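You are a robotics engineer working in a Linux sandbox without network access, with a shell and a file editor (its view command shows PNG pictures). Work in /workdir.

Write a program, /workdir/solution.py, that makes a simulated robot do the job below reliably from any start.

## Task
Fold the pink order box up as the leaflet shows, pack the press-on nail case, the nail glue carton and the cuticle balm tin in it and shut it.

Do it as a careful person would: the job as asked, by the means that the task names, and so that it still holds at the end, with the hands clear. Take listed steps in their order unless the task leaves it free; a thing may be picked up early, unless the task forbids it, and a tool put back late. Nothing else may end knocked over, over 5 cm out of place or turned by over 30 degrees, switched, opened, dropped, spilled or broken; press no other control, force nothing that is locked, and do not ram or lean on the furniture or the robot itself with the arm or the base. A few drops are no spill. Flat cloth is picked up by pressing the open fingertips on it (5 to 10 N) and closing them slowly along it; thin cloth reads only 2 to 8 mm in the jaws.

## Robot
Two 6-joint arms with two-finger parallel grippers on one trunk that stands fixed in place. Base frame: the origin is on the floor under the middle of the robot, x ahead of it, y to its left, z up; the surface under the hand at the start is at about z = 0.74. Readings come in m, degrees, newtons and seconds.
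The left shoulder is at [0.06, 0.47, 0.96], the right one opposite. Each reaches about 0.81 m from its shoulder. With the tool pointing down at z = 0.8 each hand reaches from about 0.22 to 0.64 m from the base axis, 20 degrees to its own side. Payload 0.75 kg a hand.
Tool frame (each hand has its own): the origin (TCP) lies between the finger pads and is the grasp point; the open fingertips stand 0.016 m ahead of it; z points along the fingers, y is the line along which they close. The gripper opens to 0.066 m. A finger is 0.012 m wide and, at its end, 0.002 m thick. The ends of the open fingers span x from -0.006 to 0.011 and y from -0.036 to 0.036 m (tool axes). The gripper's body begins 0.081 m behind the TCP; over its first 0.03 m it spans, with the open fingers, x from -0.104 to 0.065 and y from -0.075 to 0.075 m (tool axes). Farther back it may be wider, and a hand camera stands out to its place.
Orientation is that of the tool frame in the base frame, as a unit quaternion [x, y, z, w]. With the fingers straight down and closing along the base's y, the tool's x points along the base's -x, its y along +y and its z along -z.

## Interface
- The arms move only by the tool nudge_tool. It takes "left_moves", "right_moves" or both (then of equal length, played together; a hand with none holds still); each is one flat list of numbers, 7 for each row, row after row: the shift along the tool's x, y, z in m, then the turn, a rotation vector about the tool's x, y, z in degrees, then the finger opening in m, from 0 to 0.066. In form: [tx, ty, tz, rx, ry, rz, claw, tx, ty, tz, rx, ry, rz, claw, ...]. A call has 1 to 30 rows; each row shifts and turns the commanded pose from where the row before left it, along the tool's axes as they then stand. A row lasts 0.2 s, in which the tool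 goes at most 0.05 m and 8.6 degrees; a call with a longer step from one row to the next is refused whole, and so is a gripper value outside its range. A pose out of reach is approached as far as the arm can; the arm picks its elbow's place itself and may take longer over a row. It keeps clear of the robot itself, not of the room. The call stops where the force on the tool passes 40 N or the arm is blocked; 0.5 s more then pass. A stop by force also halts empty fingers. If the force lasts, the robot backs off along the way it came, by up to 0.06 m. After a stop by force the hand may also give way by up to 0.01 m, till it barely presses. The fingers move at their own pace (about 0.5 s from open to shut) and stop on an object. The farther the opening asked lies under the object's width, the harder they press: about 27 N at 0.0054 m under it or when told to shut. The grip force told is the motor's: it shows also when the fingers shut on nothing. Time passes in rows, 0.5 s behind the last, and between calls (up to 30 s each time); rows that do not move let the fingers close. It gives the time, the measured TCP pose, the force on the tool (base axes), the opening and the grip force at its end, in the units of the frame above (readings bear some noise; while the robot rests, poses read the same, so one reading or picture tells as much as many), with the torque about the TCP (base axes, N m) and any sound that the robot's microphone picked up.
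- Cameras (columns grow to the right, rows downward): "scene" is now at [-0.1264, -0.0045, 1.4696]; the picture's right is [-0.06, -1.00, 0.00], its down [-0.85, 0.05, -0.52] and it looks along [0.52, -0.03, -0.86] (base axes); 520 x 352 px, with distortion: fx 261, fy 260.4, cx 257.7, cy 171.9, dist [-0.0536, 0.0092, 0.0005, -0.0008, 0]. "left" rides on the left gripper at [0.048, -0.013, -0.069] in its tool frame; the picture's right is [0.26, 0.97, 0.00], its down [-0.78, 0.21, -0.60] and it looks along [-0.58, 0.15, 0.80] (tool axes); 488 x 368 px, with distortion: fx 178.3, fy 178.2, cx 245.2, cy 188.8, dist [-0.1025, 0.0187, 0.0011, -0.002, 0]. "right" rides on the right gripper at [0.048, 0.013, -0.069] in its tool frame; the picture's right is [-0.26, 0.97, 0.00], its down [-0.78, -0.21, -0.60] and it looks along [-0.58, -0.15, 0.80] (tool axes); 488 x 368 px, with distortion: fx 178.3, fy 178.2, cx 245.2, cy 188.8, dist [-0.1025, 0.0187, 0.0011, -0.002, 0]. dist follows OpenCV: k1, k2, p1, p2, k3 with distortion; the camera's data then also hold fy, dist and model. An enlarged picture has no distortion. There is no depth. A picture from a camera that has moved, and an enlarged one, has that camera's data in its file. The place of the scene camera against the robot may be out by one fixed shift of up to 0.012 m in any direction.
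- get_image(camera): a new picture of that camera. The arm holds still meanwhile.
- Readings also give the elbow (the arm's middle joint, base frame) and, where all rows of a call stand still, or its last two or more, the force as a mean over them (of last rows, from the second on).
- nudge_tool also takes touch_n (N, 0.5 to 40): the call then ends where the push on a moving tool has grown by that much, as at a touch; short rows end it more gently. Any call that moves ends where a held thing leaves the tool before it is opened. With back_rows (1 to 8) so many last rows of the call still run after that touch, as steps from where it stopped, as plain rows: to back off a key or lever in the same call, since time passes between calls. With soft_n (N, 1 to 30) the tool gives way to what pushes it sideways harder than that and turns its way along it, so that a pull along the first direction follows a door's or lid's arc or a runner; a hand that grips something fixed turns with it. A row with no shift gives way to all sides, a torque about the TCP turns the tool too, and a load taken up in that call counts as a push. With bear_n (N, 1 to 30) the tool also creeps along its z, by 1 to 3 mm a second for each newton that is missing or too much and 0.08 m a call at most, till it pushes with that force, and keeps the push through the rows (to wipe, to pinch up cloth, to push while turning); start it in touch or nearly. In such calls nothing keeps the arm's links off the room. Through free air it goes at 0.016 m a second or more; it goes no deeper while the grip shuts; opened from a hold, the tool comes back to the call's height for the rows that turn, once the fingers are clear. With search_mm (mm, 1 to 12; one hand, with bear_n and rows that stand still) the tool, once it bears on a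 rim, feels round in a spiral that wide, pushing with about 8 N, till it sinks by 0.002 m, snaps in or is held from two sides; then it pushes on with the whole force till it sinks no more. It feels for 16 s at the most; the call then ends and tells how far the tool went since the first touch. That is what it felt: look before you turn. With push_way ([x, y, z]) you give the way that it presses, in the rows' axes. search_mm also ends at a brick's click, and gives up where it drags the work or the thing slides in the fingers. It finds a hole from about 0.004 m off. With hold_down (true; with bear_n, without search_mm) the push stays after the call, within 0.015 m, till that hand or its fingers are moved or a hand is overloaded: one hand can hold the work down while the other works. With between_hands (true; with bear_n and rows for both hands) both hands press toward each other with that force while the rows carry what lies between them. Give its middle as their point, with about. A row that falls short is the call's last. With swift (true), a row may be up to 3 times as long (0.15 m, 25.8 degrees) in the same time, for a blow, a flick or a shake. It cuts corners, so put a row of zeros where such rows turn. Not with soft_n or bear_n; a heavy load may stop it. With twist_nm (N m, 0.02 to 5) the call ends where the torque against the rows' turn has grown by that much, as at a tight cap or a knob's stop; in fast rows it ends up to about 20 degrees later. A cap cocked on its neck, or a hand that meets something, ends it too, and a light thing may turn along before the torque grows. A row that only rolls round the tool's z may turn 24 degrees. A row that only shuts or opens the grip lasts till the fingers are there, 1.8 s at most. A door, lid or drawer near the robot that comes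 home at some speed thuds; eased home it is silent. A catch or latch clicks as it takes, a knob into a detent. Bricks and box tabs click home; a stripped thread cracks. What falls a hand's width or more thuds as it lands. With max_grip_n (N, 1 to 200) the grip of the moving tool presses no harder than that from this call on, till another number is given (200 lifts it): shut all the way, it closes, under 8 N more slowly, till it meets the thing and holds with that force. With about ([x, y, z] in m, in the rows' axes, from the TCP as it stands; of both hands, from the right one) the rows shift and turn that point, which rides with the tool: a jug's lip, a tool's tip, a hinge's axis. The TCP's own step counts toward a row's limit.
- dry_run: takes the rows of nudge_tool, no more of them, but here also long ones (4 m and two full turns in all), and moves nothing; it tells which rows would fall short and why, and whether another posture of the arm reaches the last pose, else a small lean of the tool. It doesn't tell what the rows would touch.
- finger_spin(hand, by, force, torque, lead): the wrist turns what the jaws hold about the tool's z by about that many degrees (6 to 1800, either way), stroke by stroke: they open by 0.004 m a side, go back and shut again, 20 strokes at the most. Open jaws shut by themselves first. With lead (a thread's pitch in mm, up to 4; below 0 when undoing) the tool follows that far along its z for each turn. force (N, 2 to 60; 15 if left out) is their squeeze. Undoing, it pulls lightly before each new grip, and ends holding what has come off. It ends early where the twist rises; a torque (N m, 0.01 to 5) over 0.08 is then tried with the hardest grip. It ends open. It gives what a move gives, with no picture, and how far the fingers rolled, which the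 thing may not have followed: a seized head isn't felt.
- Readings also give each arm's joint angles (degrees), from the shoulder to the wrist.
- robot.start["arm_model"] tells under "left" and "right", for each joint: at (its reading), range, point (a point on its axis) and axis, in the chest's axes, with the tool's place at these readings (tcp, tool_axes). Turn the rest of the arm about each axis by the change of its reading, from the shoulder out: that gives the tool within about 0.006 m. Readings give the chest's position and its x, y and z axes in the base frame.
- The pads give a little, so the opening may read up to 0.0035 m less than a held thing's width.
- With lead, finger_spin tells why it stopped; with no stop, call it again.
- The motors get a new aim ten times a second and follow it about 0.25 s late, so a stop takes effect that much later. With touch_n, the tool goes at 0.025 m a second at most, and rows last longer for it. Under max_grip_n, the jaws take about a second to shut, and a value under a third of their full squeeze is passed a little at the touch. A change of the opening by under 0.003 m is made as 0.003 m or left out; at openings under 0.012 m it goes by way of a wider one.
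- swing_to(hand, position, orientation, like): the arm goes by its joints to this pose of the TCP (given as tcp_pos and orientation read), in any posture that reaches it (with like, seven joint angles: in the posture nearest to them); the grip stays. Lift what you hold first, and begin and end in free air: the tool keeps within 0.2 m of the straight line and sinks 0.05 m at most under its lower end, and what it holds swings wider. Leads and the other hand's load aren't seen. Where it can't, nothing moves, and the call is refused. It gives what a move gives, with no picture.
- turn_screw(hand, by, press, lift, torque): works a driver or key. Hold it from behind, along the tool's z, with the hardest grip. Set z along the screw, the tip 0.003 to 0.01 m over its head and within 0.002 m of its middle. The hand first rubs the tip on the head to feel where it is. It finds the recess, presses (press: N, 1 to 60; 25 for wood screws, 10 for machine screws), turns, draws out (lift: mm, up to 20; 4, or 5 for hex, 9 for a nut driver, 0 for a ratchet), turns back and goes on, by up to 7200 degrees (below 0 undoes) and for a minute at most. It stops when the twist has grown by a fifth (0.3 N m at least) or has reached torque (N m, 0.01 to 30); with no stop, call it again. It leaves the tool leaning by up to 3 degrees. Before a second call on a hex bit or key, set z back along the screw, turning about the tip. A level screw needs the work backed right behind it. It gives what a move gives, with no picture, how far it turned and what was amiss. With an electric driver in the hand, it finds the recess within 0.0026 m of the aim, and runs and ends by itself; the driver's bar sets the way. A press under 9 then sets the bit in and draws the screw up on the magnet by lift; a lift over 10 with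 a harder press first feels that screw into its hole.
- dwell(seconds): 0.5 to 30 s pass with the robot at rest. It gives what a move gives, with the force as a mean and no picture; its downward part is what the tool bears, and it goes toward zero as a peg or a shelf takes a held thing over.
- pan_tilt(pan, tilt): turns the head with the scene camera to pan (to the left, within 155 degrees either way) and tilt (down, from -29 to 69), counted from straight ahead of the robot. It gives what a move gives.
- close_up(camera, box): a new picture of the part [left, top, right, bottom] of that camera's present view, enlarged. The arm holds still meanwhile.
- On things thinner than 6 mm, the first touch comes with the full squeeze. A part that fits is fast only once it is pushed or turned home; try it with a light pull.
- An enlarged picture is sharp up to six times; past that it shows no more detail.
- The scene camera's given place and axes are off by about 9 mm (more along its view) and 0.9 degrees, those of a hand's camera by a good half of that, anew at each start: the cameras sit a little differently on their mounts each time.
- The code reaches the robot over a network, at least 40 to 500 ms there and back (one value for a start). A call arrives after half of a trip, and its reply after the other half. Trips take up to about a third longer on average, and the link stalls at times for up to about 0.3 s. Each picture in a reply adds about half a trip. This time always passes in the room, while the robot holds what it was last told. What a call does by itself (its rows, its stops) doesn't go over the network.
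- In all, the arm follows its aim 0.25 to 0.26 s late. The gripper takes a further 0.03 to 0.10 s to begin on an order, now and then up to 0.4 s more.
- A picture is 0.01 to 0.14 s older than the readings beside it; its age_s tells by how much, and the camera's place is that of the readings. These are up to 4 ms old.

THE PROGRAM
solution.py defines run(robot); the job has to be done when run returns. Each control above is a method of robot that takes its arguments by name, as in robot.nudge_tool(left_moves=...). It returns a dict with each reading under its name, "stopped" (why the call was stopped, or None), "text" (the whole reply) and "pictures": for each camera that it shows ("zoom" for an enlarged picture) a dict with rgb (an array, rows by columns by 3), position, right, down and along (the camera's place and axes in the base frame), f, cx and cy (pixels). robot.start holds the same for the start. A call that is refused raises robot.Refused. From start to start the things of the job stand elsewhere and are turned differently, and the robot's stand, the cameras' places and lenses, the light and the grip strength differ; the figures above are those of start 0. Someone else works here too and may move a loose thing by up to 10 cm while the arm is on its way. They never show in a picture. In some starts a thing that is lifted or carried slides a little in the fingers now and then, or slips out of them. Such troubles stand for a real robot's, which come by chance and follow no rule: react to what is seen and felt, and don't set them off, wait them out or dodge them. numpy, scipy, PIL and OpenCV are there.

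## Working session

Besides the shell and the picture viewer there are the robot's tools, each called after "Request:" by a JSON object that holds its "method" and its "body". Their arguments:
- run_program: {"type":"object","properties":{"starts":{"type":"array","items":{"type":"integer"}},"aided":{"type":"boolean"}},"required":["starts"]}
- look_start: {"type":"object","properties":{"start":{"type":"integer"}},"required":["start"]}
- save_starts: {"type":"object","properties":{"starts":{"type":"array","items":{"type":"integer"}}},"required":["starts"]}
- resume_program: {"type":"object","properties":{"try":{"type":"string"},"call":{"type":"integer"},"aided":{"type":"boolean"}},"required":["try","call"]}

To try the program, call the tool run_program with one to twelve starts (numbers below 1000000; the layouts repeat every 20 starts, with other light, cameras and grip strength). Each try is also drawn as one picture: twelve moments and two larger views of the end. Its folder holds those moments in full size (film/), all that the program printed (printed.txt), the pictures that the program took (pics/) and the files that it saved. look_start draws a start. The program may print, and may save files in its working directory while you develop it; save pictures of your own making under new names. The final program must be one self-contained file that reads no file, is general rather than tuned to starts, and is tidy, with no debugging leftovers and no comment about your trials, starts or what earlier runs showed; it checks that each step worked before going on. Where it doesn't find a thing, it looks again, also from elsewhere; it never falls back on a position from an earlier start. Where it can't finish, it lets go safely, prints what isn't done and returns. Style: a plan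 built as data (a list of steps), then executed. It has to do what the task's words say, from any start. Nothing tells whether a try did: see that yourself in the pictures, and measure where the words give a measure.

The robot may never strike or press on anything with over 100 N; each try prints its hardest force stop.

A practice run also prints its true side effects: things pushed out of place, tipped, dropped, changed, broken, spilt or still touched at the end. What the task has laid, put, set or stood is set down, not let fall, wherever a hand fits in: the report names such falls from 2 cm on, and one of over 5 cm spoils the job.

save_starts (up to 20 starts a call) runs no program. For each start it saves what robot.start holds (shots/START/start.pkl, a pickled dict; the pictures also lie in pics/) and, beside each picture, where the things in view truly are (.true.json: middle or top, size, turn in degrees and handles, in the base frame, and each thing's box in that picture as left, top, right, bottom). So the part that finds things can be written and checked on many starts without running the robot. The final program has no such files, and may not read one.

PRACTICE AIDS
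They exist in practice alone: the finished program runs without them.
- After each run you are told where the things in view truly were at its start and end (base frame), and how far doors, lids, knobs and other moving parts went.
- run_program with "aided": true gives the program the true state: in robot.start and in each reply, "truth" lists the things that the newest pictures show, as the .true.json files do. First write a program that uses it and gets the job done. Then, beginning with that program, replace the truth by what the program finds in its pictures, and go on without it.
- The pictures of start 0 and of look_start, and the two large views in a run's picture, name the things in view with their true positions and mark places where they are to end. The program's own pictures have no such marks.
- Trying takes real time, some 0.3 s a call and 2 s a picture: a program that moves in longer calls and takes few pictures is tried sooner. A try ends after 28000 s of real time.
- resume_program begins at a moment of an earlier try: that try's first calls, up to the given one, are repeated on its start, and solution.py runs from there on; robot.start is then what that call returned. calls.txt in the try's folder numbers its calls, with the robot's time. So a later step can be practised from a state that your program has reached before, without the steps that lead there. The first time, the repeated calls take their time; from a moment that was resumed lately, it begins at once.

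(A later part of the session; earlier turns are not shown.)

```bash
cd /workdir && cat src/70_planning.py src/60_hands.py src/58_articles.py; cat dbg.py mk.py
```

```text
# ---------------------------------------------------------------- planning

Choice = namedtuple("Choice", "margin worker holder style flip hold")
Transfer = namedtuple("Transfer", "arm flip grip route")
NO_CHOICE = Choice(-99.0, None, None, None, None, None)
ENOUGH = 16.0


def reach_margin(arm, tools, spin=True):
    """How far (a degree counting as 2 mm) the arm stays from its limits along each row of tool poses."""
    q = arm.joints_for(tools)
    jump = np.abs(np.diff(q, axis=-2)).max((-1, -2), initial=0)
    return 2 * arm.slack(q, spin).min(-1) - 99 * (jump > 130)


class Options:
    """The styles of a task and the holds that go with them, rated for any place of the box.

    A margin is the least room, in millimetres, that is left to anything that must not be met."""

    def __init__(self, task):
        self.task, self.job = task, task.job
        ways = {style: task.way(*style) for style in task.styles}
        self.variants = [(style, flip) for style in task.styles for flip in (0, 1)]
        self.tools = np.array([[w.frame @ FLIPS[flip] for w in ways[style]] for style, flip in self.variants])
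        self.openings = [w.opening for w in ways[task.styles[0]]]
        self.pushes = np.array([w.push for w in ways[task.styles[0]]])
        shapes = [raised_points({**task.angles, **w.angles}) for w in ways[task.styles[0]]]
        gaps = [hand_gap(self.tools[:, k], shape) - 3 + task.allowance for k, shape in enumerate(shapes)]
        if task.among_walls:
            gaps += [10 + 2 * hand_gap(self.tools[:, k], shape, self.openings[k]) for k, shape in enumerate(shapes)]
        self.fit = {arm: np.minimum(np.min(gaps, 0), self.fetch_margins(arm)) for arm in self.job.rig.arms.values()}
        swept = np.unique(np.round(np.vstack(shapes + [raised_points(task.angles)]) / 8), axis=0) * 8
        self.outline = np.vstack([card_points(task.angles)[:len(EDGE_POINT) // 2:2], swept[::5]])
        self.costs = np.array([0.15 * abs(style[0]) for style, _ in self.variants])
        if task.holds is not None:
            self.rate_holds(np.vstack(shapes), raised_points(task.angles), raised_points({**task.angles, **task.outcome}))

    def fetch_margins(self, arm):
        ways = [[w.frame @ FLIPS[flip] for w in self.task.fetch(*style)] for style, flip in self.variants]
        if not ways[0]:
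            return 99.0
        tools, walls = np.array(ways), carry(self.job.box, raised_points(self.task.angles))
        opening = self.task.fetch(*self.task.styles[0])[0].opening
        return np.min([reach_margin(arm, tools), self.job.ground.hand_room(tools).min(1), 14 + 2 * hand_gap(tools, walls, opening).min(1)], 0)

    def rate_holds(self, during, before, after):
        """Keep the holds that stay clear of the card, and find how far each is from the working hand."""
        holds = self.task.holds @ FLIPS[0]
        if holds[0, 0, 2, 3] > WALL:
            during, before, after = (points[points[:, 2] > WALL + 5] for points in (during, before, after))
        during = during[np.unique(np.round(during / 10), axis=0, return_index=True)[1]]
        clear = np.minimum(hand_gap(holds, during, 0), hand_gap(raised(holds, 35), np.vstack([before, after]), 0))
        clear = np.minimum(4 + 1.5 * clear, carry(holds, BODY_CORNERS)[..., 2].min(-1) - 10)
        keep = clear.max(1) > min(8, clear.max() - 4)
        self.holds, self.pairs = holds[keep], []
        for tools in self.tools:
            points = np.vstack([carry(T, np.vstack([BODY_CORNERS, hand_points(opening)[::7]])) for T, opening in zip(tools, self.openings)])
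            self.pairs.append(np.minimum(hand_gap(self.holds, points, 0) - 12, clear[keep]) + self.task.allowance)
        self.pairs = np.array(self.pairs)
        levers = self.tools[:, None, :, :3, 3] - carry(self.holds[:, 0], [TIP])
        twists = np.abs(np.cross(levers, self.pushes)[..., 2]).max(-1)
        self.hold_costs = 0.015 * twists[..., None] + 8 * (1 + self.holds[..., 2, 2])

    def work_margins(self, arm, boxes):
        """For each frame of the box and each variant."""
        tools = boxes[:, None, None] @ self.tools
        margins = np.minimum(reach_margin(arm, tools), self.fit[arm])
        live = margins > -5
        tips = np.array([[TIP + side * (opening / 2 + 3) * Y for side in (-1, 1)] for opening in self.openings])
        tips = np.einsum("mnij,nkj->mnki", tools[live][..., :3, :3], tips) + tools[live][..., None, :3, 3]
        room = np.minimum(self.job.ground.hand_room(tools[live]), self.job.ground.gap(tips).min(-1) + 8)
        margins[live] = np.minimum(margins[live], room.min(-1))
        return margins

    def rough_margins(self, boxes):
        """For each frame of the box about the best margin, and no less."""
        best = np.full(len(boxes), -99.0)
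        for worker, holder in itertools.permutations(self.job.rig.arms.values()):
            margins = self.work_margins(worker, boxes)
            live = margins.max(1) > -5
            if self.task.holds is not None and live.any():
                reach = reach_margin(holder, (boxes[live, None] @ self.holds[:, 0])[:, :, None], spin=False)
                margins[live] = np.minimum(margins[live], np.stack([np.minimum(reach, pair).max(1) for pair in self.pairs.max(2)], 1))
            best = np.maximum(best, margins.max(1))
        return best

    def choose(self, place):
        """The best hand, style and hold while the box is at that place."""
        box, ground, ranked = on_table(place), self.job.ground, []
        room = 8 + ground.box_room(box, self.outline[self.outline[:, 2] > 8].reshape(-1, 3))
        for worker, holder in itertools.permutations(self.job.rig.arms.values()):
            work = np.minimum(self.work_margins(worker, box[None])[0], room)
            costs = self.costs + [2 * self.job.attempts[self.task.name, worker.name, variant] for variant in self.variants]
            if self.task.holds is None:
                ranked += [(min(margin, ENOUGH) + 0.05 * margin - cost, Choice(margin, worker, None, *variant, None))
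                           for margin, cost, variant in zip(work, costs, self.variants)]
                continue
            holds = box @ self.holds
            hold = np.minimum(reach_margin(holder, np.stack([holds, raised(holds, 60)], 2)), ground.hand_room(holds))
            parts = np.broadcast_arrays(work[:, None, None], hold, self.pairs)
            least = np.min(parts, 0)
            merit = np.minimum(least, ENOUGH) + 0.04 * np.minimum(parts, 40).sum(0) - costs[:, None, None] - self.hold_costs
            for k in np.argsort(-merit, axis=None)[:40:2]:
                v, *h = np.unravel_index(k, merit.shape)
                apart = self.arms_apart(worker, box @ self.tools[v], holder, holds[tuple(h)])
                margin = min(least.flat[k], apart - 8 + self.task.allowance)
                ranked.append((merit.flat[k] - min(least.flat[k], ENOUGH) + min(margin, ENOUGH),
                               Choice(margin, worker, holder, *self.variants[v], self.task_hold(h))))
        return max(ranked, key=lambda entry: entry[0])[1]

    def task_hold(self, index):
        return Waypoint(self.holds[tuple(index)] @ inverse(FLIPS[0]), 0.0)

    def arms_apart(self, worker, tools, holder, hold):
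        """The least distance between the two arms, forearms included."""
        work_arm, hold_arm = worker.forearm(tools).reshape(-1, 3), holder.forearm(hold)
        hold_hand = carry(hold, hand_points(0))
        gaps = [hand_gap(T, hold_hand, opening) for T, opening in zip(tools, self.openings)]
        gaps += [hand_gap(hold, carry(T, hand_points(opening)), 0) for T, opening in zip(tools, self.openings)]
        return min(*gaps, hand_gap(tools, hold_arm).min() - 30, hand_gap(hold, work_arm) - 30,
                   np.linalg.norm(work_arm[:, None] - hold_arm, axis=-1).min() - 70)


def box_grips(angles):
    """Waypoints at which a hand can move the box: pinches on its walls or, while it has none, presses on its floor."""
    walls = [(side + " side", (s * (SIDE_X + 24), y), 90 + 90 * s) for side, s in SIDES.items() for y in (0, -35, 35)]
    walls += [("front", (x, -WALL_Y - 24, CARD / 2 + 3.4), 90) for x in (0, -40, 40) if angles["top"] > 70]
    grips = [pinch(angles, name, point, heading + pitch, 34.0) for pitch in (0, 12, -12, 24, -24)
             for name, point, heading in walls if angles[name] > 65]
    return grips or [Waypoint(pose([0, y, CARD + 5 * abs(sin(pitch))], jaws(heading, 0, pitch)), OPEN, -12 * UP)
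                     for pitch in (0, 12, -12) for y in (0, 30, -30) for heading in range(0, 180, 45)]


def plan_transfer(job, goal, stations):
    """A way to slide the box to the goal, straight or by way of one of the stations; None if there is none."""
    def leg(first, last):
        return first[..., None, :] + steps(0, 1, 0.2)[:, None] * (last - first)[..., None, :]

    goal, stations = (np.concatenate([p[..., :2], job.place[2] + wrap(p[..., 2:] - job.place[2])], -1) for p in (goal, stations))
    detour = np.linalg.norm((stations - job.place) * [1, 1, 2], axis=1) + np.linalg.norm((stations - goal) * [1, 1, 2], axis=1)
    vias = np.vstack([(job.place + goal) / 2, stations[np.argsort(detour)[:150]]])
    routes = np.concatenate([leg(job.place, vias), leg(vias, goal)[:, 1:]], 1)
    room = job.ground.box_room(on_table(routes), card_points(job.angles)[::2])
    grips = box_grips(job.angles)
    tools = np.array([grip.frame for grip in grips])[:, None] @ FLIPS
    costs = 25 * (1 + tools[..., 2, 2]) + 0.02 * np.min(np.abs(tools[..., :2, 3]), -1)
    for route in routes[room.min(1) >= min(3, room[0, 0] - 1)][:40:8]:
        ways = np.concatenate([job.box @ raised(tools, 55)[:, :, None], on_table(route) @ tools[:, :, None]], 2)
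        clear = np.minimum(job.ground.hand_room(ways).min(-1), hand_gap(tools, raised_points(job.angles)))
        margins = {arm: np.minimum(reach_margin(arm, ways), clear) for arm in job.rig.arms.values()}
        arm = max(margins, key=lambda arm: np.max(np.minimum(margins[arm], ENOUGH) - costs))
        k, flip = np.unravel_index(np.argmax(np.minimum(margins[arm], ENOUGH) - costs), costs.shape)
        if margins[arm][k, flip] > 3:
            return Transfer(arm, flip, grips[k], route)
    return None


def better_station(job, options, least):
    """The transfer to the place that best suits the tasks, if one of them gets more than the least margin there."""
    turns = np.arange(-180, 180, 8) if not box_grips(job.angles)[0].push.any() else [0]
    stations = job.place + grid(np.arange(-160, 161, 16), np.arange(-560, 561, 16), turns)
    stations = stations[(stations[:, 0] > 260) & (stations[:, 0] < 520) & (np.abs(stations[:, 1]) < 400)]
    room = np.concatenate([job.ground.box_room(on_table(part), options[0].outline) for part in np.array_split(stations, 20)])
    stations, room = stations[room > 2], room[room > 2]
    if not len(stations):
        return None
    travel = 0.012 * np.linalg.norm((stations - job.place) * [1, 1, 2], axis=1) - 0.4 * np.minimum(room, 14)

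    def merit(margins):
        margins = np.clip(margins, -2, ENOUGH)
        return 0.5 * (margins.max(0) + margins.mean(0))

    rough = np.hstack([[option.rough_margins(on_table(part)) for option in options]
                       for part in np.array_split(stations, 1 + len(stations) // 400)])
    bounds, rated = merit(rough) - travel, []
    for k in np.argsort(-bounds)[:50]:
        if len(rated) >= 8 and bounds[k] < max(rated)[0]:
            break
        margins = np.array([option.choose(stations[k]).margin for option in options])
        if margins.max() > least:
            rated.append((merit(margins) - travel[k], k))
    transfers = (plan_transfer(job, stations[k], stations) for _, k in sorted(rated, reverse=True))
    return next(filter(None, transfers), None)
# ---------------------------------------------------------------- a hand at work

# A waypoint's frame lies between the ends of the fingers and is given in the box's axes, as is its push.
# angles holds the creases that are bent meanwhile. A hand can take each frame in two ways, half a turn apart.
Waypoint = namedtuple("Waypoint", "frame opening push angles", defaults=(NONE, {}))
FLIPS = np.array([pose(-TIP), pose(R=rot_z(180)) @ pose(-TIP)])


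def jaws(heading, roll=0.0, pitch=0.0):
    """Fingers down, closing along the heading; roll lifts the front finger, which is the one on the heading's side."""
    return rot_z(heading) @ rot_y(-roll) @ rot_x(pitch) @ np.array([[0, 1, 0], [1, 0, 0], [0, 0, -1.0]])


def by_rear_finger(point, R, opening, push=NONE, angles=None):
    """The waypoint that puts the lowest corner of the rear fingertip at the point."""
    corner = [-np.clip(100 * R[2, 0], -5, 5), -opening / 2 - 0.6, 0]
    return Waypoint(pose(point - R @ corner, R), opening, push, angles or {})


def pinch(angles, name, point, heading, opening=0.0, back=0.0):
    """A pinch on a panel. The point and the way the fingers point are given as on the flat blank."""
    fingers = rot_z(heading)[:, 0]
    frame = pose(np.r_[point, CARD / 2][:3] - back * fingers, np.stack([np.cross(UP, fingers), UP, fingers], 1))
    return Waypoint(panel_poses(angles)[name] @ frame, opening, NONE, angles)


def aside(waypoint, shift, **changes):
    """The waypoint shifted, with no push."""
    return waypoint._replace(frame=pose(shift) @ waypoint.frame, **{"push": NONE, **changes})


class Hand:
    """An arm at work on the box. The arm that holds the box meanwhile takes up half of its sideways push."""

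    def __init__(self, job, arm, flip=0, holder=None):
        self.job, self.rig, self.arm, self.flip, self.holder = job, job.rig, arm, flip, holder

    def tool(self, waypoint):
        return self.job.box @ waypoint.frame @ FLIPS[self.flip]

    @property
    def rear_tip(self):
        return carry(inverse(self.job.box) @ self.arm.tool @ inverse(FLIPS[self.flip]), -self.arm.gap / 2 * Y)

    def miss(self, waypoint):
        """From the rear fingertip to where it should be."""
        return carry(waypoint.frame, -waypoint.opening / 2 * Y) - self.rear_tip

    def hop(self, waypoint, load=()):
        self.job.hop(self.arm, self.tool(waypoint), waypoint.opening, load)

    def go(self, *waypoints, speed=60.0, rest=0, settle=False):
        axes, holder = self.job.box[:3, :3], self.holder
        track = self.rig.track(self.arm, [(self.tool(w), w.opening, axes @ w.push) for w in waypoints], speed)
        tracks = {self.arm: track}
        if holder:
            tracks[holder] = [(holder.goal, 0.0, np.r_[-0.5 * push[:2], holder.push[2]]) for _, _, push in track]
        self.rig.play(tracks, rest)
        if settle:
            self.rig.settle(self.arm)

    def follow(self, waypoints, most=12.0):
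        """Along the waypoints against a load: the push is raised until the fingertip keeps up."""
        extra = 0.0
        self.go(waypoints[0], speed=30, rest=1)
        for before, waypoint in zip(waypoints, waypoints[1:]):
            way = unit(self.miss(waypoint) - self.miss(before))
            for _ in range(4):
                self.go(waypoint._replace(push=waypoint.push + extra * way), speed=30)
                miss = self.miss(waypoint)
                if np.linalg.norm(miss) > 20:
                    raise Trouble(f"the {self.arm.name} finger slipped or stuck")
                extra = np.clip(extra + 0.7 * (miss @ way) / self.arm.give(self.job.box[:3, :3] @ way), -4, most)
                if miss @ way < (1 if waypoint is waypoints[-1] else 4):
                    break

    def take(self, thinnest, thickest, force=200):
        """Shut the fingers on something of about that thickness."""
        if not thinnest < self.rig.grip(self.arm, 0, max_grip_n=force) < thickest:
            raise Trouble(f"the {self.arm.name} hand closed to {self.arm.gap:.1f} mm")
# ---------------------------------------------------------------- the articles

ARTICLE_HEIGHT, BOARD_HEIGHT = 17.0, 8.0
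Article = namedtuple("Article", "name length width hue least mark depth slot")
Found = namedtuple("Found", "place floor score")

# hue weighs red, green and blue; mark is the outline of what has that hue, depth how far down that reaches.
ARTICLES = [
    Article("press-on nail case", 80, 45, (1, -1, 0), 0.27, grid([-32, 32], [-10, 10]), 0.0, (-30, 2, 90)),
    Article("nail glue carton", 70, 26, (-1, 0.5, 0.5), 0.5, grid([-35, 35], [-13, 13]), ARTICLE_HEIGHT, (34, 20, 0)),
    Article("cuticle balm tin", 42, 42, (0.3, 0.7, -1), 0.62, [21 * rot_z(a)[:2, 0] for a in range(0, 360, 20)], ARTICLE_HEIGHT, (29, -22, 90))]


def match_article(picture, article, middle, reach, floor, step):
    """The best place for the article within reach of the middle, if it stood that far above the table."""
    top, half = TABLE_Z + floor + ARTICLE_HEIGHT, int(68 / step)
    around = np.arange(-half - int(reach / step), half + int(reach / step) + 1) * step
    view = picture.top_view(middle[0] + around, middle[1] + around, top)
    blurred = cv2.GaussianBlur(view, (0, 0), (1.0 if article.depth else 2.5) / step)
    hue = blurred @ np.array(article.hue, np.float32) / np.maximum(blurred.mean(2), 35)
    votes, eye = np.clip((hue - article.least) / 0.15, -1, 1), picture.camera[:3, 3]
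    foot = (eye[:2] - middle[:2]) * article.depth / (eye[2] - top)
    best = Found(None, floor, 0.0)
    for yaw in np.arange(0, 180, 2 * step) if article.length > article.width else [0]:
        corners = np.array(article.mark) @ rot_z(yaw)[:2, :2].T
        outline = np.round((np.vstack([corners, corners + foot])[:, ::-1] / step + half) * 16).astype(np.int32)
        shape = cv2.fillConvexPoly(np.zeros((2 * half + 1,) * 2, np.float32), cv2.convexHull(outline), 1.0, shift=4)
        rim = cv2.dilate(shape, cv2.getStructuringElement(cv2.MORPH_ELLIPSE, (2 * int(7 / step) + 1,) * 2)) - shape
        score = cv2.matchTemplate(votes, (shape / shape.sum() - rim / rim.sum()) / 2, cv2.TM_CCORR)
        i, j = np.unravel_index(score.argmax(), score.shape)
        if score[i, j] > best.score:
            best = Found(np.array([middle[0] + around[i + half], middle[1] + around[j + half], yaw]), floor, float(score[i, j]))
    return best


def face_article(picture, article, found):
    """The place of an article whose print was found, from the edges of its top."""
    half = np.array([article.length, article.width, 0]) / 2
    out = np.repeat([X, -X, Y, -Y], 9, 0)
    points = out * half + np.cross(UP, out) * half * np.tile(np.linspace(-0.8, 0.8, 9), 4)[:, None]
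    points[:, 2] = found.floor + ARTICLE_HEIGHT
    nearby = on_table(found.place) @ on_table(grid(steps(-5, 5, 1), steps(-12, 12, 1), steps(-4, 4, 1)))
    nearby[:, 2, 3] = TABLE_Z
    green = picture.rgb[..., 1].astype(np.float32)
    contrast = picture.at_points(green, carry(nearby, points - 1.5 * out)) - picture.at_points(green, carry(nearby, points + 1.5 * out))
    best = nearby[np.clip(contrast, -30, 60).sum(1).argmax()]
    return found._replace(place=np.r_[best[:2, 3], heading_of(best[:, 0])])


def stands_on_board(picture, place):
    """The board is bluish and the table is not."""
    ring = carry(on_table(place), [52 * rot_z(a)[:, 0] for a in range(0, 360, 10)])
    red, _, blue = picture.at_points(picture.rgb.astype(np.float32), ring[None])[0].T
    return np.mean(blue > 0.98 * red) > 0.4


# ---- development aids (never part of the final program)
import pickle, base64, zlib, time
np.set_printoptions(precision=1, suppress=True, linewidth=170)
TRUE_PTS = {'front': ('front wall', (0, -66.6), (0, -90.1)), 'top': ('wall top', (0, -113.6), (0, -117.1)), 'inner': ('inner wall', (0, -120.4), (0, -143.6)),
            'back': ('back wall', (0, 66.6), (0, 90.2)), 'lid': ('lid', (0, 113.7), (0, 175.2)), 'flap': ('lid flap', (0, 236.5), (0, 255.7))}
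for _h, _s in (('left', -1), ('right', 1)):
    TRUE_PTS.update({_h + ' side': (_h + ' side', (_s * 81.5, 0), (_s * 105.1, 0)), _h + ' front ear': (_h + ' front ear', (_s * 105.8, -63.2), (_s * 105, -92.5)),
                     _h + ' back ear': (_h + ' back ear', (_s * 105.8, 63.2), (_s * 105, 89.8)), _h + ' wing': (_h + ' lid wing', (_s * 77, 175.3), None)})
KNOWN = []
def short(name): return ''.join(w[0] for w in name.split()) if ' ' in name else name
def true_state(truth, angles):
    angles = dict(angles); P, W = [], []; KNOWN[:] = [k for k, v in TRUE_PTS.items() if 'pink order box ' + v[0] in truth]
    for k, (nm, piv, cen) in TRUE_PTS.items():
        t = truth.get('pink order box ' + nm)
        if t: angles[k] = t['now']
    poses = panel_poses(angles)
    for k, (nm, piv, cen) in TRUE_PTS.items():
        t = truth.get('pink order box ' + nm)
        if t:
            P.append(carry(poses[k], [*piv, 1.5])); W.append(t['pivot'])
            if cen: P.append(carry(poses[k], [*cen, 1.5])); W.append(t['centre'])
    if len(P) < 4: return None, angles
    P, W = np.array(P)[:, :2], np.array(W)[:, :2] * 1000
    p, w = P - P.mean(0), W - W.mean(0)
    yaw = np.degrees(np.arctan2(np.sum(p[:, 0] * w[:, 1] - p[:, 1] * w[:, 0]), np.sum(p * w)))
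    return np.r_[W.mean(0) - rot_z(yaw)[:2, :2] @ P.mean(0), yaw], angles
class Spy:
    def __init__(self, robot, n=0):
        self._r, self.n, self.start, self.Refused, self.truth, self.t, self.pics = robot, n, robot.start, robot.Refused, {}, 0, 0
    def __getattr__(self, name):
        f = getattr(self._r, name)
        def call(**kw):
            r = f(**kw); self.n += 1; self.t = r.get('time_s', self.t)
            if 'time_s' in r: self.reply = r
            if r.get('pictures'):
                self.pics += 1
                if 'scene' in kw.get('camera', ''): self.truth = {}
                self.truth.update({t['name']: t for t in r.get('truth', [])})
            extra = [l for l in r['text'].split('\n') if not l.startswith(('left_', 'right_', 'chest', 'head', 'time_s', 'taken', 'stops so far', 'hardest press')) and 'joints allow' not in l]
            if extra and name not in ('close_up', 'get_image'): print('   #', self.n, extra)
            return r
        return call
def patch(cls, name):
    def deco(new):
        old = getattr(cls, name)
        setattr(cls, name, lambda self, *a, **k: new(old, self, *a, **k))
    return deco
def checkpoint(job):
    s = {k: v for k, v in vars(job).items() if k not in ('robot', 'rig', 'ground', 'overview', 'found', 'busy', 'said', 'D')}
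    s['arms'] = {n: vars(a) for n, a in job.rig.arms.items()}; s['clicks'] = job.rig.clicks; s['step'] = STEP[0]
    s['ground'] = {k: v.astype(np.float16) if v.dtype.kind == 'f' else v for k, v in vars(job.ground).items()}
    s['overview'] = {k: v for k, v in vars(job.overview).items() if k not in ('rgb', 'free')}
    s['found'] = {k: tuple(v) for k, v in job.found.items()}; s['D'] = getattr(job, 'D', None)
    open(f'ck_{job.robot.n}.pkl', 'wb').write(zlib.compress(pickle.dumps(s)))
def restore(robot):
    s = pickle.loads(zlib.decompress(base64.b64decode(SAVED))); job = Job(Spy(robot, SAVED_CALL))
    for n, v in s.pop('arms').items(): vars(job.rig.arms[n]).update(v)
    job.rig.clicks = s.pop('clicks'); STEP[0] = s.pop('step')
    vars(job.ground).update({k: v.astype(float) if v.dtype.kind == 'f' else v for k, v in s.pop('ground').items()})
    job.overview = object.__new__(Picture); vars(job.overview).update(s.pop('overview'))
    if 'failures' in s: s['attempts'] = s.pop('failures')
    job.found = {k: Found(*v) for k, v in s.pop('found').items()}; vars(job).update(s)
    return job
STEP, FITS = [0], []
@patch(BoxFit, 'run')
def _(old, self, *a, **k):
    FITS.append(self); return old(self, *a, **k)
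@patch(Job, 'observe')
def _(old, job, chains=(), *a, **k):
    del FITS[:]
    try: moved = old(job, chains, *a, **k)
    except Trouble: print('  SEE failed', job.robot.n, [round(f.support, 2) for f in FITS]); raise
    place, true = true_state(job.robot.truth, job.angles); names = [n for c in chains for n in c]; line = ''
    if place is not None:
        if getattr(job, 'D', None) is None: job.D = job.box @ inverse(on_table(place)); print('  D', job.place - place)
        E = inverse(job.D @ on_table(place)) @ job.box; e = np.r_[E[:2, 3], heading_of(E[:, 0])]
        if np.abs(e).max() > 1.5 or VERBOSE: line = f' err {e}'
        names += [n for n in CREASES if n not in names and abs(true[n] - job.angles[n]) > 5]
    sup = [round(float(f.support), 2) for f in FITS]
    if names or line or moved > 4 or min(sup) < 0.65 or VERBOSE:
        print(f'  see {job.robot.n} {sup} mv {moved:.0f}{line}', ' '.join(f'{short(n)} {job.angles[n]:.0f}' + (f'/{true[n]:.0f}' if n in KNOWN else '') for n in names))
    return moved
@patch(Job, 'advance')
def _(old, job, tasks, *a):
    if job.robot.n > STOP_CALL or sum(v for k, v in job.attempts.items() if k == tasks[0].name) >= STOP_TRIES: raise Trouble('debug stop')
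    checkpoint(job); job.t0 = time.process_time(); job.ck = job.robot.n
    return old(job, tasks, *a)
@patch(Job, 'perform')
def _(old, job, task, c):
    hold = '' if c.hold is None else f' hold {c.hold.frame[:3, 3].round()} lean {np.degrees(np.arccos(-c.hold.frame[2, 2])):.0f}'
    print(f'@{job.ck} t{job.robot.t:.0f} {task.name}: {c.worker.name[0].upper()}{c.style}{c.flip} m{c.margin:.0f}{hold} cpu {time.process_time() - job.t0:.0f}')
    return old(job, task, c)
@patch(Job, 'transfer')
def _(old, job, t):
    print(f'@{job.ck} t{job.robot.t:.0f} move {t.arm.name[0].upper()} {job.place.round()} > {t.route[5].round()} > {t.route[-1].round()} cpu {time.process_time() - job.t0:.0f}')
    return old(job, t)
@patch(Job, 'locate')
def _(old, job, article):
    f = old(job, article); t = next((v for k, v in job.robot.truth.items() if article.name in k), None); line = ''
    if t and getattr(job, 'D', None) is not None:
        p = carry(job.D, np.array(t['centre']) * 1000); line = f' err {f.place[:2] - p[:2]} yaw {wrap(2 * (f.place[2] - t["yaw"])) / 2:.0f} z {p[2] - TABLE_Z:.0f}'
    print(f'  {short(article.name)} {f.place.round()} in box {carry(inverse(job.box), np.r_[f.place[:2], 0])[:2]} fl {f.floor} sc {f.score:.2f}{line}')
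    return f
@patch(Hand, 'take')
def _(old, hand, *a):
    old(hand, *a)
    if VERBOSE: print('   take', round(hand.arm.gap, 1))
@patch(Hand, 'go')
def _(old, hand, *w, **k):
    old(hand, *w, **k)
    if VERBOSE > 1: print('   go', hand.rig.robot.n, hand.arm.name[0], 'z %.0f' % w[-1].frame[2, 3], 'miss', hand.miss(w[-1]), 'push', w[-1].push, 'gap %.1f' % hand.arm.gap, 'G', hand.rig.robot.reply[hand.arm.name + '_grasp_force'])
    if VERBOSE > 2: peek(hand.job, hand.arm)
SAID = {}
def peek(job, arm):
    job.robot.close_up(camera='scene', box=PEEK(job)); job.robot.get_image(camera=arm.name); job.robot.n
    place, true = true_state(job.robot.truth, job.angles); new = {k: true[k] for k in KNOWN if abs(true[k] - SAID.get(k, job.angles[k])) > 1.5}; SAID.update(new)
    E = inverse(job.box) @ job.D @ on_table(place) if place is not None else np.eye(4)
    print('      ', job.robot.n, 'box', np.r_[E[:2, 3], heading_of(E[:, 0])], ' '.join(f'{short(k)} {v:.0f}' for k, v in new.items()))
def PEEK(job):
    uv = job.overview.project(carry(job.box, [0, 20, 30]))[0]; uv = np.clip(uv, [75, 51], job.overview.size - [76, 52])
    return [int(v) for v in (*uv - [74, 50], *uv + [74, 50])]
@patch(Rig, 'grip')
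def _(old, rig, arm, *a, **k):
    g = old(rig, arm, *a, **k)
    if VERBOSE > 1: print('   grip', rig.robot.n, round(g, 1))
    if VERBOSE > 2: peek(JOB[0], arm)
    return g
JOB = []
_calibrate = calibrate
def calibrate(arms, place, scene, rim, views):
    r = _calibrate(arms, place, scene, rim, views)
    print('  cal', r[0], 'worst %.2f' % r[2], len(rim.points), [len(v.rim.points) for v in views])
    return r
def run(robot):
    job = restore(robot) if SAVED else Job(Spy(robot))
    JOB.append(job)
    try:
        if not SAVED and not any(job.calibrate() for _ in range(3)): raise Trouble('calibration')
        EXTRA(job)
        while STEP[0] < STOP_STEP:
            job.complete(PLAN[STEP[0]]); STEP[0] += 1
        checkpoint(job); print('END', job.robot.n, 'pics', job.robot.pics, 't', job.robot.t)
    except Trouble as trouble:
        print('STOPPED', trouble, 'step', STEP[0], 'call', job.robot.n)
def EXTRA(job): pass
"""mk.py [final] [from=RUN:CALL] [steps=N] [calls=N] [v=N] [x=file]"""
import glob, sys, base64
opt = dict(a.split('=') if '=' in a else (a, 1) for a in sys.argv[1:])
text = '\n\n'.join(open(f).read() for f in sorted(glob.glob('/workdir/src/*.py')))
if 'final' not in opt:
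    saved, call = None, 0
    if 'from' in opt:
        run, call = opt['from'].split(':'); saved = base64.b64encode(open(glob.glob(f'/workdir/runs/{run}*/**/ck_{call}.pkl', recursive=True)[0], 'rb').read()).decode()
    text += open('/workdir/dbg.py').read()
    text += f"SAVED, SAVED_CALL, STOP_STEP, STOP_CALL, STOP_TRIES, VERBOSE = {saved!r}, {call}, {opt.get('steps', 8)}, {opt.get('calls', 99999)}, {opt.get('tries', 99)}, {opt.get('v', 0)}\n"
    if 'x' in opt: text += open(opt['x']).read()
open('/workdir/solution.py', 'w').write(text); compile(text, 's', 'exec'); print(len(text.split('\n')), 'lines')
```

```bash
cd /workdir && cat src/20_arms.py src/30_box.py src/45_room.py; cat t.py ld.py ed.py
```

```text
# ---------------------------------------------------------------- arms

UPPER_ARM, ELBOW_SET, FOREARM, WRIST_TO_TCP = np.hypot(60.0, 300.0), np.degrees(np.arctan2(60, 300)), 300.0, 199.7
TIP = np.array([4.0, 0.0, 15.5])
JOINT_LAG = np.array([0.12, 0.55, 0.42, 0.2, 0.17, 0.13])
JOINT_SAG = np.array([0.0, 0.9, 0.45, 0.0, 0.0, 0.0])
JOINT_SPRING = np.array([65.0, 265.0, 227.0, 60.0, 60.0, 30.0])  # N m a radian
CAMERA_MOUNT = {"left": pose([47.8, -12.7, -69.3], rot_vec([-31.16, -23.98, 72.44])),
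                "right": pose([47.8, 12.7, -69.3], rot_vec([-25.67, -33.40, 100.81]))}


class Arm:
    """One arm: its kinematics, the errors of its joint readings and the pose it was last told."""

    def __init__(self, name):
        self.name = name
        self.shoulder = np.array([60.0, -470.0 * SIDES[name], 960.0])
        self.offset, self.mount = np.zeros(6), CAMERA_MOUNT[name]
        self.sag, self.lead, self.push = JOINT_SAG, np.zeros(6), NONE
        self.q = self.goal = self.told = None
        self.opening, self.gap, self.squeeze = OPEN, OPEN, 0.0

    def fk(self, q):
        upper = rot_z(q[0]) @ rot_y(q[1] + ELBOW_SET)
        fore = rot_z(q[0]) @ rot_y(q[1] + q[2])
        R = fore @ rot_z(q[3]) @ rot_y(q[4]) @ rot_z(q[5])
        return pose(self.shoulder + upper[:, 2] * UPPER_ARM + fore[:, 2] * FOREARM + R[:, 2] * WRIST_TO_TCP, R)

    def ik(self, T):
        """Joint angles for one pose or for an array of poses."""
        x, y, z = np.moveaxis(T[..., :3, 3] - T[..., :3, 2] * WRIST_TO_TCP - self.shoulder, -1, 0)
        bend = np.arccos(np.clip((x * x + y * y + z * z - UPPER_ARM ** 2 - FOREARM ** 2) / (2 * UPPER_ARM * FOREARM), -1, 1))
        up = np.arctan2(np.hypot(x, y), z) - np.arctan2(FOREARM * np.sin(bend), UPPER_ARM + FOREARM * np.cos(bend))
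        turn, slope = np.arctan2(y, x)[..., None], (up + bend)[..., None]
        out = np.cos(turn) * T[..., 0, :3] + np.sin(turn) * T[..., 1, :3]
        v = np.cos(turn) * T[..., 1, :3] - np.sin(turn) * T[..., 0, :3]
        u, w = np.cos(slope) * out - np.sin(slope) * T[..., 2, :3], np.sin(slope) * out + np.cos(slope) * T[..., 2, :3]
        wrist = [np.arctan2(v[..., 2], u[..., 2]), np.arccos(np.clip(w[..., 2], -1, 1)), np.arctan2(w[..., 1], -w[..., 0])]
        return np.degrees(np.stack([turn[..., 0], up, bend, *wrist], -1)) + [0, -ELBOW_SET, ELBOW_SET, 0, 0, 0]

    def joints_for(self, T):
        """The readings at which the tool truly is at T."""
        return self.ik(T) - self.offset

    @staticmethod
    def slack(q, spin=True):
        """Degrees left to the nearest joint limit or awkward posture."""
        q = np.moveaxis(q, -1, 0)
        return np.min([68 - q[1], q[1] + 60, (q[2] - 24) / 2, 160 - q[2], 120 - abs(q[3]), q[4] - 12, 122 - q[4],
                       172 - spin * abs(q[5])], 0)

    def forearm(self, T):
        """Points along the forearm for each of an array of tool poses."""
        q, wrist = self.ik(T), T[..., :3, 3] - T[..., :3, 2] * WRIST_TO_TCP
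        slope = q[..., 1] + q[..., 2]
        along = np.stack([cos(q[..., 0]) * sin(slope), sin(q[..., 0]) * sin(slope), cos(slope)], -1)
        return wrist[..., None, :] - np.linspace(0, FOREARM, 7)[:, None] * along[..., None, :]

    def levers(self, q):
        """Metres that the fingertips go for a radian of each joint."""
        tips = [carry(self.fk(q + e), TIP) for e in np.vstack([np.zeros(6), 0.01 * np.eye(6)])]
        return (np.array(tips[1:]) - tips[0]) / 1000 / np.radians(0.01)

    def give(self, way):
        """Millimetres that the fingertips yield that way for each newton."""
        return 1000 * np.sum((self.levers(self.goal) @ way) ** 2 / JOINT_SPRING)

    def command(self, q, opening, push):
        """The pose to tell the arm next, so that it comes to q and presses with that force."""
        wind_up = np.degrees(self.levers(q) @ push / JOINT_SPRING) if np.any(push) else 0
        self.lead = np.clip(self.lead + 8 * (q - self.goal), -JOINT_LAG, JOINT_LAG)
        self.goal, self.opening, self.push = q, opening, push
        self.told = self.fk(q - self.sag + self.lead + wind_up)
        return self.told

    def forget_command(self):
        """Take the measured pose as the commanded one, as the robot does at the start and after a stop."""
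        self.told, self.goal, self.lead, self.sag, self.push = self.fk(self.q), self.q, np.zeros(6), JOINT_SAG, NONE

    @property
    def tool(self):
        """Where the tool truly is."""
        return self.fk(self.q + self.offset)

    @property
    def target(self):
        """Where the tool was last meant to be."""
        return self.fk(self.goal + self.offset)


class Rig:
    """Both arms, moved in joint space with their friction and sag made up for."""

    def __init__(self, robot):
        self.robot, self.clicks = robot, 0
        self.arms = {name: Arm(name) for name in SIDES}
        self.read(robot.start)
        for arm in self.arms.values():
            arm.forget_command()

    def read(self, reply):
        self.clicks += " ".join(re.findall(r"heard:.*", reply["text"])).count("click")
        for name, arm in self.arms.items():
            R = Rotation.from_quat(reply[name + "_orientation"]).as_matrix()
            arm.q = arm.ik(pose(np.array(reply[name + "_tcp_pos"]) * 1000, R))
            arm.gap, arm.squeeze = reply[name + "_opening"] * 1000, reply[name + "_grasp_force"]
        return reply

    def anchor(self, arm, T=None):
        """Tell the arm as an absolute pose what it was last told, or else T."""
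        if T is not None:
            arm.told, arm.goal, arm.lead, arm.sag, arm.push = T, arm.ik(T), np.zeros(6), JOINT_SAG, NONE
        try:
            self.read(self.robot.swing_to(hand=arm.name, position=list(arm.told[:3, 3] / 1000),
                                          orientation=list(Rotation.from_matrix(arm.told[:3, :3]).as_quat())))
        except self.robot.Refused:
            arm.forget_command()

    def send(self, tracks, **options):
        """One call with a row for each (joints, opening, push); tells how many rows were run.

        Card that leaves the fingers stops the robot, but is no reason to give up."""
        states, moves = {arm: [dict(vars(arm))] for arm in tracks}, {arm.name + "_moves": [] for arm in tracks}
        for arm, track in tracks.items():
            for row in track:
                shift = inverse(arm.told) @ arm.command(*row)
                moves[arm.name + "_moves"] += [float(value) for value in (*shift[:3, 3] / 1000, *turn_of(shift[:3, :3]), row[1] / 1000)]
                states[arm].append(dict(vars(arm)))
        try:
            reply = self.robot.nudge_tool(**moves, **options)
        except self.robot.Refused as refusal:
            reply = {"stopped": f"refused: {refusal}"}
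        why = reply["stopped"] or ("out of reach" if "short" in reply["text"] else "")
        count = int(re.search(r"row (\d+)", why).group(1)) if "left the tool" in why else len(track) * (not why)
        for arm in tracks:
            vars(arm).update(states[arm][count])
        if "text" in reply:
            self.read(reply)
        for arm in self.arms.values() if why else ():
            self.anchor(arm) if count else arm.forget_command()
        if not count:
            raise Trouble(f"a move was stopped: {why}")
        return count

    def play(self, tracks, rest=0, **options):
        """Run {arm: [(joints, opening, push), ...]}, and then so many rows at rest."""
        first, count = 0, max(len(track) for track in tracks.values()) + rest
        tracks = {arm: list(track) + [track[-1]] * (count - len(track)) for arm, track in tracks.items()}
        while first < count:
            first += self.send({arm: track[first:first + 30] for arm, track in tracks.items()}, **options)

    @staticmethod
    def track(arm, waypoints, speed, by_joints=False):
        """Rows that lead through the waypoints (true pose, opening, push) at about that speed (mm a second)."""
        track, A, qa, opening, push = [], arm.target, arm.goal, arm.opening, arm.push
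        for B, new_opening, new_push in waypoints:
            qb = arm.joints_for(B)
            if arm.slack(qb) < min(-3, arm.slack(qa)):
                raise Trouble(f"the {arm.name} hand cannot reach {B[:3, 3].round()}")
            needs = [np.linalg.norm(B[:3, 3] - A[:3, 3]) / (0.2 * speed), np.linalg.norm(turn_of(A[:3, :3].T @ B[:3, :3])) / 6,
                     np.linalg.norm(new_push - push) / 3, by_joints * np.linalg.norm((qb - qa) / [3.5, 3.5, 4, 5, 5, 6])]
            for t in steps(0, max(needs) + 1e-6, 1)[1:] / (max(needs) + 1e-6):
                q = qa + (qb - qa) * t if by_joints else arm.joints_for(blend(A, B, t))
                track.append((q, opening + (new_opening - opening) * t, push + (new_push - push) * t))
            A, qa, opening, push = B, qb, new_opening, new_push
        return track

    def grip(self, arm, opening, **options):
        self.play({arm: [(arm.goal, opening, arm.push)]}, rest=4, **options)
        return arm.gap

    def dwell(self, seconds):
        self.read(self.robot.dwell(seconds=seconds))

    def settle(self, arm, tolerance=1.0):
        """In free air: trim the command until the tool is where it was meant to be."""
        for _ in range(4):
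            if np.linalg.norm(arm.tool[:3, 3] - arm.target[:3, 3]) < tolerance:
                break
            miss = np.clip(arm.goal - arm.q, -2, 2)
            lead = np.clip(arm.lead + 12 * miss, -JOINT_LAG, JOINT_LAG)
            arm.sag = np.clip(arm.sag - 0.8 * miss * (lead * arm.lead > 0), JOINT_SAG - 1.2, JOINT_SAG + 1.2)
            arm.lead = lead
            self.play({arm: [(arm.goal, arm.opening, arm.push)]}, rest=1)
# ---------------------------------------------------------------- the box

CARD = 3.0
SIDE_X, WALL_Y, EAR_Y, WALL = 81.5, 66.6, 63.2, 47.1
WING_X, FLAP_Y, EDGE_Y = 77.0, 236.5, 274.9

Panel = namedtuple("Panel", "parent at axis outline edges")


def _panels():
    """The flat blank. Of the edges of each outline, c marks the cut ones and - the creases."""
    def both(*half):
        return [*half, *((-x, y) for x, y in half[::-1])]

    panels = {
        "base": Panel(None, (0, 0), X, both((81.5, -66.6), (81.5, 66.6)), "----"),
        "front": Panel("base", (0, -66.6), -X, both((81.5, -113.6), (81.5, -66.6)), "c-c-"),
        "top": Panel("front", (0, -113.6), -X, both((78.6, -120.4), (78.6, -113.6)), "c-c-"),
        "inner": Panel("top", (0, -120.4), -X,
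                       both((27, -163.8), (29, -166.9), (60, -166.9), (62, -163.8), (76.1, -163.8), (78.6, -120.4)), "ccccc-cccccc"),
        "back": Panel("base", (0, 66.6), X, both((81.5, 66.6), (81.5, 113.7)), "c-c-"),
        "lid": Panel("back", (0, 113.7), X, both((77, 113.7), (77, 236.5)), "----"),
        "flap": Panel("lid", (0, 236.5), X, both((71.2, 236.5), (60.8, 274.9)), "ccc-")}
    for side, s in SIDES.items():
        for name, parent, at, axis, outline, edges in (
                ("side", "base", (81.5, 0), -s * Y, [(81.5, -63.2), (128.7, -63.2), (128.7, 63.2), (81.5, 63.2)], "-c--"),
                ("front ear", side + " side", (0, -63.2), -X,
                 [(83.2, -121.8), (117, -121.8), (126.8, -101), (126.8, -63.2), (83.2, -63.2)], "ccc-c"),
                ("back ear", side + " side", (0, 63.2), X,
                 [(83.2, 63.2), (126.6, 63.2), (126.6, 98), (117, 116.5), (83.2, 116.5)], "-cccc"),
                ("wing", "lid", (77, 0), -s * Y,
                 [(77, 119), (87, 122.5), (97, 131.6), (108, 148), (115.6, 163), (115.6, 215.2), (77, 229.3)], "cccccc-")):
            panels[f"{side} {name}"] = Panel(parent, (s * at[0], at[1]), axis, [(s * x, y) for x, y in outline], edges)
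    return panels


PANELS = _panels()
CREASES = list(PANELS)[1:]


def panel_poses(angles):
    """For each panel the motion that takes it from the flat blank to where it is."""
    poses = {"base": np.eye(4)}
    for name in CREASES:
        panel = PANELS[name]
        poses[name] = poses[panel.parent] @ about([*panel.at, CARD / 2], panel.axis, angles.get(name, 0.0))
    return poses


def on_panel(angles, name, x, y, z=CARD / 2):
    """Where a point of the flat blank has got to."""
    return carry(panel_poses(angles)[name], [x, y, z])


def carried_by(name):
    """A panel and those that turn with it."""
    names = [name]
    for other in CREASES:
        if PANELS[other].parent in names:
            names.append(other)
    return names


def _edge_samples(step=6.0):
    """Points along all edges, half way through the card: their panel, place, outward normal and whether it is cut."""
    rows = []
    for k, panel in enumerate(PANELS.values()):
        outline = np.array([(x, y, CARD / 2) for x, y in panel.outline])
        for a, b, kind in zip(outline, np.roll(outline, -1, 0), panel.edges):
            length, normal = np.linalg.norm(b - a), np.cross(unit(b - a), UP)
            count = int((length - 2) / step)
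            rows += [(k, a + (b - a) * (2 + (i + 0.5) / count * (length - 4)) / length,
                      normal * np.sign(normal @ (a - outline.mean(0))), kind == "c") for i in range(count)]
    return [np.array(column) for column in zip(*rows)]


def _panel_chart():
    chart = np.full((2 * CHART_MIDDLE, 2 * CHART_MIDDLE), -1, np.int16)
    for k, panel in enumerate(PANELS.values()):
        cv2.fillPoly(chart, [np.round((np.array(panel.outline) + CHART_MIDDLE)[:, ::-1] * 16).astype(np.int32)], k, shift=4)
    return chart


def panel_at(points):
    """The number of the panel at each point of the flat blank, or -1."""
    cell = np.clip(points[..., :2] + CHART_MIDDLE + 0.5, 0, 2 * CHART_MIDDLE - 1).astype(np.int16)
    return PANEL_CHART[cell[..., 0], cell[..., 1]]


CHART_MIDDLE = 300
PANEL_CHART = _panel_chart()
EDGE_PANEL, EDGE_POINT, EDGE_OUT, EDGE_CUT = _edge_samples()
ON_RIM = EDGE_CUT & (panel_at(EDGE_POINT + 4 * EDGE_OUT) < 0) & (panel_at(EDGE_POINT + 9 * EDGE_OUT) < 0)
RIM_POINTS, RIM_NORMALS = EDGE_POINT[ON_RIM] + CARD / 2 * UP, EDGE_OUT[ON_RIM]
FACE_POINT = grid(np.arange(-120, 121, 20), np.arange(-150, 271, 20), [CARD / 2])
CARD_POINT = np.vstack([EDGE_POINT[::2], FACE_POINT[panel_at(FACE_POINT) >= 0]])
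CARD_PANEL = np.r_[EDGE_PANEL[::2], panel_at(FACE_POINT)[panel_at(FACE_POINT) >= 0]]


def card_points(angles):
    """Points all over the card, in the box's axes."""
    poses = np.array(list(panel_poses(angles).values()))[CARD_PANEL]
    return np.einsum("nij,nj->ni", poses[:, :3, :3], CARD_POINT) + poses[:, :3, 3]


def raised_points(angles):
    points = card_points(angles)
    return points[points[:, 2] > 8]
# ---------------------------------------------------------------- room for the hands and the box

BODY_BLOCKS = np.array([((-30, 26), (-75, 75), (-100, -76)), ((-28, 26), (-28, 28), (-225, -100)),
                        ((-114, -60), (-22, 22), (-138, -95)), ((-60, -28), (-14, 14), (-135, -112)),
                        ((26, 66), (-24, 24), (-90, -68))], float)
FINGER_BLOCKS = np.array([((-2, 10), (0, 4), (6, 15.5)), ((-6, 13), (0, 9), (-4, 6)), ((-12, 16), (0, 14), (-15, -4)),
                          ((-20, 18), (0, 21), (-45, -15)), ((-25, 22), (0, 26), (-81, -45))], float)
FIELD_CORNER, FIELD_CELL = np.array([-168.0, -150.0, -264.0], np.float32), 3.0


def _distance_field(blocks):
    cells = (grid(*3 * [np.arange(110)]) * FIELD_CELL + FIELD_CORNER).astype(np.float32)
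    field = np.full(len(cells), 60.0, np.float32)
    for block in blocks:
        d = np.abs(cells - block.mean(1)) - np.ptp(block, axis=1) / 2
        field = np.minimum(field, np.linalg.norm(np.maximum(d, 0), axis=1) + np.minimum(d.max(1), 0))
    return field.reshape(110, 110, 110)


def _block_points(blocks, step):
    return np.vstack([grid(*(steps(low, high, step) for low, high in block)) for block in blocks])


BODY_FIELD, FINGER_FIELD = _distance_field(BODY_BLOCKS), _distance_field(FINGER_BLOCKS)
BODY_POINTS = _block_points(BODY_BLOCKS, 60)
FINGER_POINTS = np.vstack([grid(block[0], block[1, 1:], block[2, 1:]) for block in FINGER_BLOCKS])
BODY_CORNERS = np.vstack([grid([-30, 26], [-75, 75], [-76]), grid([-114], [-22, 22], [-138, -95]), grid([66], [-24, 24], [-68])])


def hand_points(opening):
    """Points all over the gripper, in its own axes."""
    finger = FINGER_POINTS + opening / 2 * Y
    return np.vstack([BODY_POINTS, finger, finger * [1, -1, 1]])


def hand_gap(tools, points, opening=None):
    """For each tool pose, the gripper's distance from the nearest of the points; without an opening, its body's."""
    def nearest(field, local):
        cell = np.clip((local - FIELD_CORNER) / FIELD_CELL + 0.5, 0, len(field) - 1).astype(np.int16)
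        return field[cell[..., 0], cell[..., 1], cell[..., 2]].min(-1, initial=60)

    local = carry(inverse(tools).astype(np.float32), points)
    gap = nearest(BODY_FIELD, local)
    if opening is None:
        return gap
    local[..., 1] = np.abs(local[..., 1]) - opening / 2
    return np.minimum(gap, nearest(FINGER_FIELD, local))


def plate_gap(points):
    """Distance of each point from the robot's own plate."""
    return np.maximum(points[..., 0] - PLATE_X, points[..., 2] - PLATE_TOP)


class Ground:
    """A map of what is not bare table. A patch with pink print on it is the leaflet and stands tall; the rest is low."""

    CELL, HIDDEN_X = 5.0, 235.0
    XS, YS = np.arange(0, 900, CELL), np.arange(-800, 800, CELL)

    def __init__(self):
        self.taken = self.tall = np.zeros((len(self.XS), len(self.YS)), bool)
        self.low_gap = self.tall_gap = np.full(self.tall.shape, 999.0)

    def survey(self, picture, place, angles, low_spots):
        def grown(mask, by):
            return cv2.dilate(mask.astype(np.uint8), cv2.getStructuringElement(cv2.MORPH_ELLIPSE, (2 * by + 1,) * 2)) > 0

        def signed_distance(mask):
            inside, outside = (cv2.distanceTransform(m.astype(np.uint8), cv2.DIST_L2, 5) for m in (mask, ~mask))
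            return self.CELL * (np.minimum(outside, 200) - inside)

        view = cv2.blur(picture.top_view(self.XS, self.YS, TABLE_Z), (2, 2)) + 1
        solids = [carry(on_table(place) @ T, [(x, y, CARD) for x, y in PANELS[name].outline]) for name, T in panel_poses(angles).items()]
        box = grown(picture.top_view(self.XS, self.YS, TABLE_Z, picture.cover(solids)) > 0.3, 3)
        grey, tint = view.mean(2), np.log(view[..., ::2] / view[..., 1:2])
        ring = grown(box, 8) & ~box & (grey > 70)
        dark = grey < 0.42 * np.median(grey[ring])
        cells = grid(self.XS, self.YS).reshape(*grey.shape, 1, 2)
        in_view = cells[..., 0, 0] > self.HIDDEN_X
        other = in_view & ~box & ~grown(dark, 2) & (np.linalg.norm(tint - np.median(tint[ring], 0), axis=2) > 0.075)
        other = ~grown(~grown(~grown(~other, 1), 4), 3)
        apart = np.linalg.norm(cells - np.reshape(low_spots, (-1, 2)), axis=-1).min(-1, initial=999) > 105
        patches = cv2.connectedComponents((other & apart).astype(np.uint8))[1]
        pink = pink_mask(view) & ~grown(box, 4) & (patches > 0)
        printed = (np.bincount(patches[pink], minlength=patches.max() + 1) > 40)[patches]
        self.taken = np.where(box, self.taken, other | dark & in_view)
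        self.tall = np.where(box, self.tall, printed & grown(pink & printed, 22))
        self.low_gap, self.tall_gap = signed_distance(self.taken), signed_distance(self.tall)

    def gap(self, points):
        """Distance of each point from the things on the table and from its edge."""
        i = np.clip((points[..., 0] - self.XS[0]) / self.CELL + 0.5, 0, len(self.XS) - 1).astype(np.int16)
        j = np.clip((points[..., 1] - self.YS[0]) / self.CELL + 0.5, 0, len(self.YS) - 1).astype(np.int16)
        height = points[..., 2] - TABLE_Z
        return np.minimum(np.maximum(self.low_gap[i, j], height - 25), self.tall_gap[i, j] + np.maximum(height - 15, 0) / 2.3)

    def hand_room(self, tools):
        """For each tool pose, how far the gripper's body is from the table, the things on it and the plate."""
        points = carry(tools, BODY_CORNERS)
        return np.minimum(np.minimum(self.gap(points), plate_gap(points)), points[..., 2] - TABLE_Z - 5).min(-1)

    def box_room(self, frames, points):
        """For each of the box's frames, how far those points of it are from other things; flat card fits under the plate."""
        placed = carry(frames, points)
        return np.minimum(self.gap(placed), plate_gap(placed) + np.where(points[:, 2] > 8, -10, 90)).min(-1, initial=99)
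from ld import *
import zlib
def ck(run,n): return pickle.loads(zlib.decompress(open(glob.glob(f'runs/{run}_start*/ck_{n}.pkl')[0],'rb').read()))
if __name__=='__main__':
    s=ck('081',676); p=picfile('runs/081_start5/pics/738_zoom.png'); p.camera=nudged(p.given,s['scene_fix'])
    A=dict(s['angles']); A['left wing']=90; ims=[]
    for chains in ([LID_CHAIN,{'left wing':(-20,125)}],[LID_CHAIN,{'left wing':(78,102)}]):
        fit=BoxFit([p],s['place'],A).run(chains); print(fit.place,fit.angles['left wing'],fit.angles['lid'],fit.support,fit.score(fit.state[None],edges_of(PANELS),1.))
        ims.append(overlay(p,fit,2)[0:560,200:900])
    k=3+CREASES.index('left wing'); S=np.repeat(fit.state[None],16,0); S[:,k]=np.arange(45,125,5)
    print(fit.score(S,edges_of(['left wing']),1.)); print(fit.edges(p,S,edges_of(['left wing'])).usable.sum(1))
    sheet(ims,2)
import glob,json,pickle,sys,time
import numpy as np
from PIL import Image
def load(upto=99):
    g={'__name__':'sol'}
    for f in sorted(glob.glob('/workdir/src/*.py')):
        if int(f.split('/')[-1][:2])<=upto: exec(compile(open(f).read(),f,'exec'),g)
    return g
globals().update({k:v for k,v in load().items() if not k.startswith('__')})
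np.set_printoptions(precision=1,suppress=True,linewidth=170)
def picfile(f):
    d=json.load(open(f[:-4]+'.json')); d['rgb']=np.array(Image.open(f).convert('RGB')); return Picture(d)
def overlay(pic,fit,k=2):
    im=cv2.resize(pic.rgb,None,fx=k,fy=k,interpolation=cv2.INTER_CUBIC); E=fit.edges(pic,fit.state[None],np.arange(len(EDGE_POINT)))
    off=np.where(E.backed,0,np.where(E.band,-E.half,E.half)); uv=pic.project(E.point+off[...,None]*E.across)[0][0]
    for p,u,b in zip(uv,E.usable[0],E.backed[0]):
        if u: cv2.circle(im,tuple(int(round(c*8)) for c in (p+.5)*k-.5),12,(0,255,0) if not b else (0,80,255),-1,cv2.LINE_AA,3)
    return im
def sheet(ims,cols,f='/workdir/v/a.png'):
    h=max(i.shape[0] for i in ims); w=max(i.shape[1] for i in ims); ims=[np.pad(i,((0,h-i.shape[0]),(0,w-i.shape[1]),(0,0))) for i in ims]
    while len(ims)%cols: ims.append(ims[0]*0)
    Image.fromarray(np.vstack([np.hstack(ims[i:i+cols]) for i in range(0,len(ims),cols)]).astype(np.uint8)).save(f)
"""tiny edit helper: from ed import *; sub('65', old, new)"""
import glob
def sub(n, old, new, count=1):
    f = glob.glob(f'/workdir/src/{n}_*.py')[0] if n.isdigit() else n; s = open(f).read()
    assert s.count(old) >= 1 and (count == 0 or s.count(old) == count), (f, s.count(old), old[:60])
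    open(f, 'w').write(s.replace(old, new))
def between(n, first, last, new):
    f = glob.glob(f'/workdir/src/{n}_*.py')[0] if n.isdigit() else n; s = open(f).read()
    a = s.index(first); b = s.index(last, a) if last else len(s)
    open(f, 'w').write(s[:a] + new + s[b:])
```

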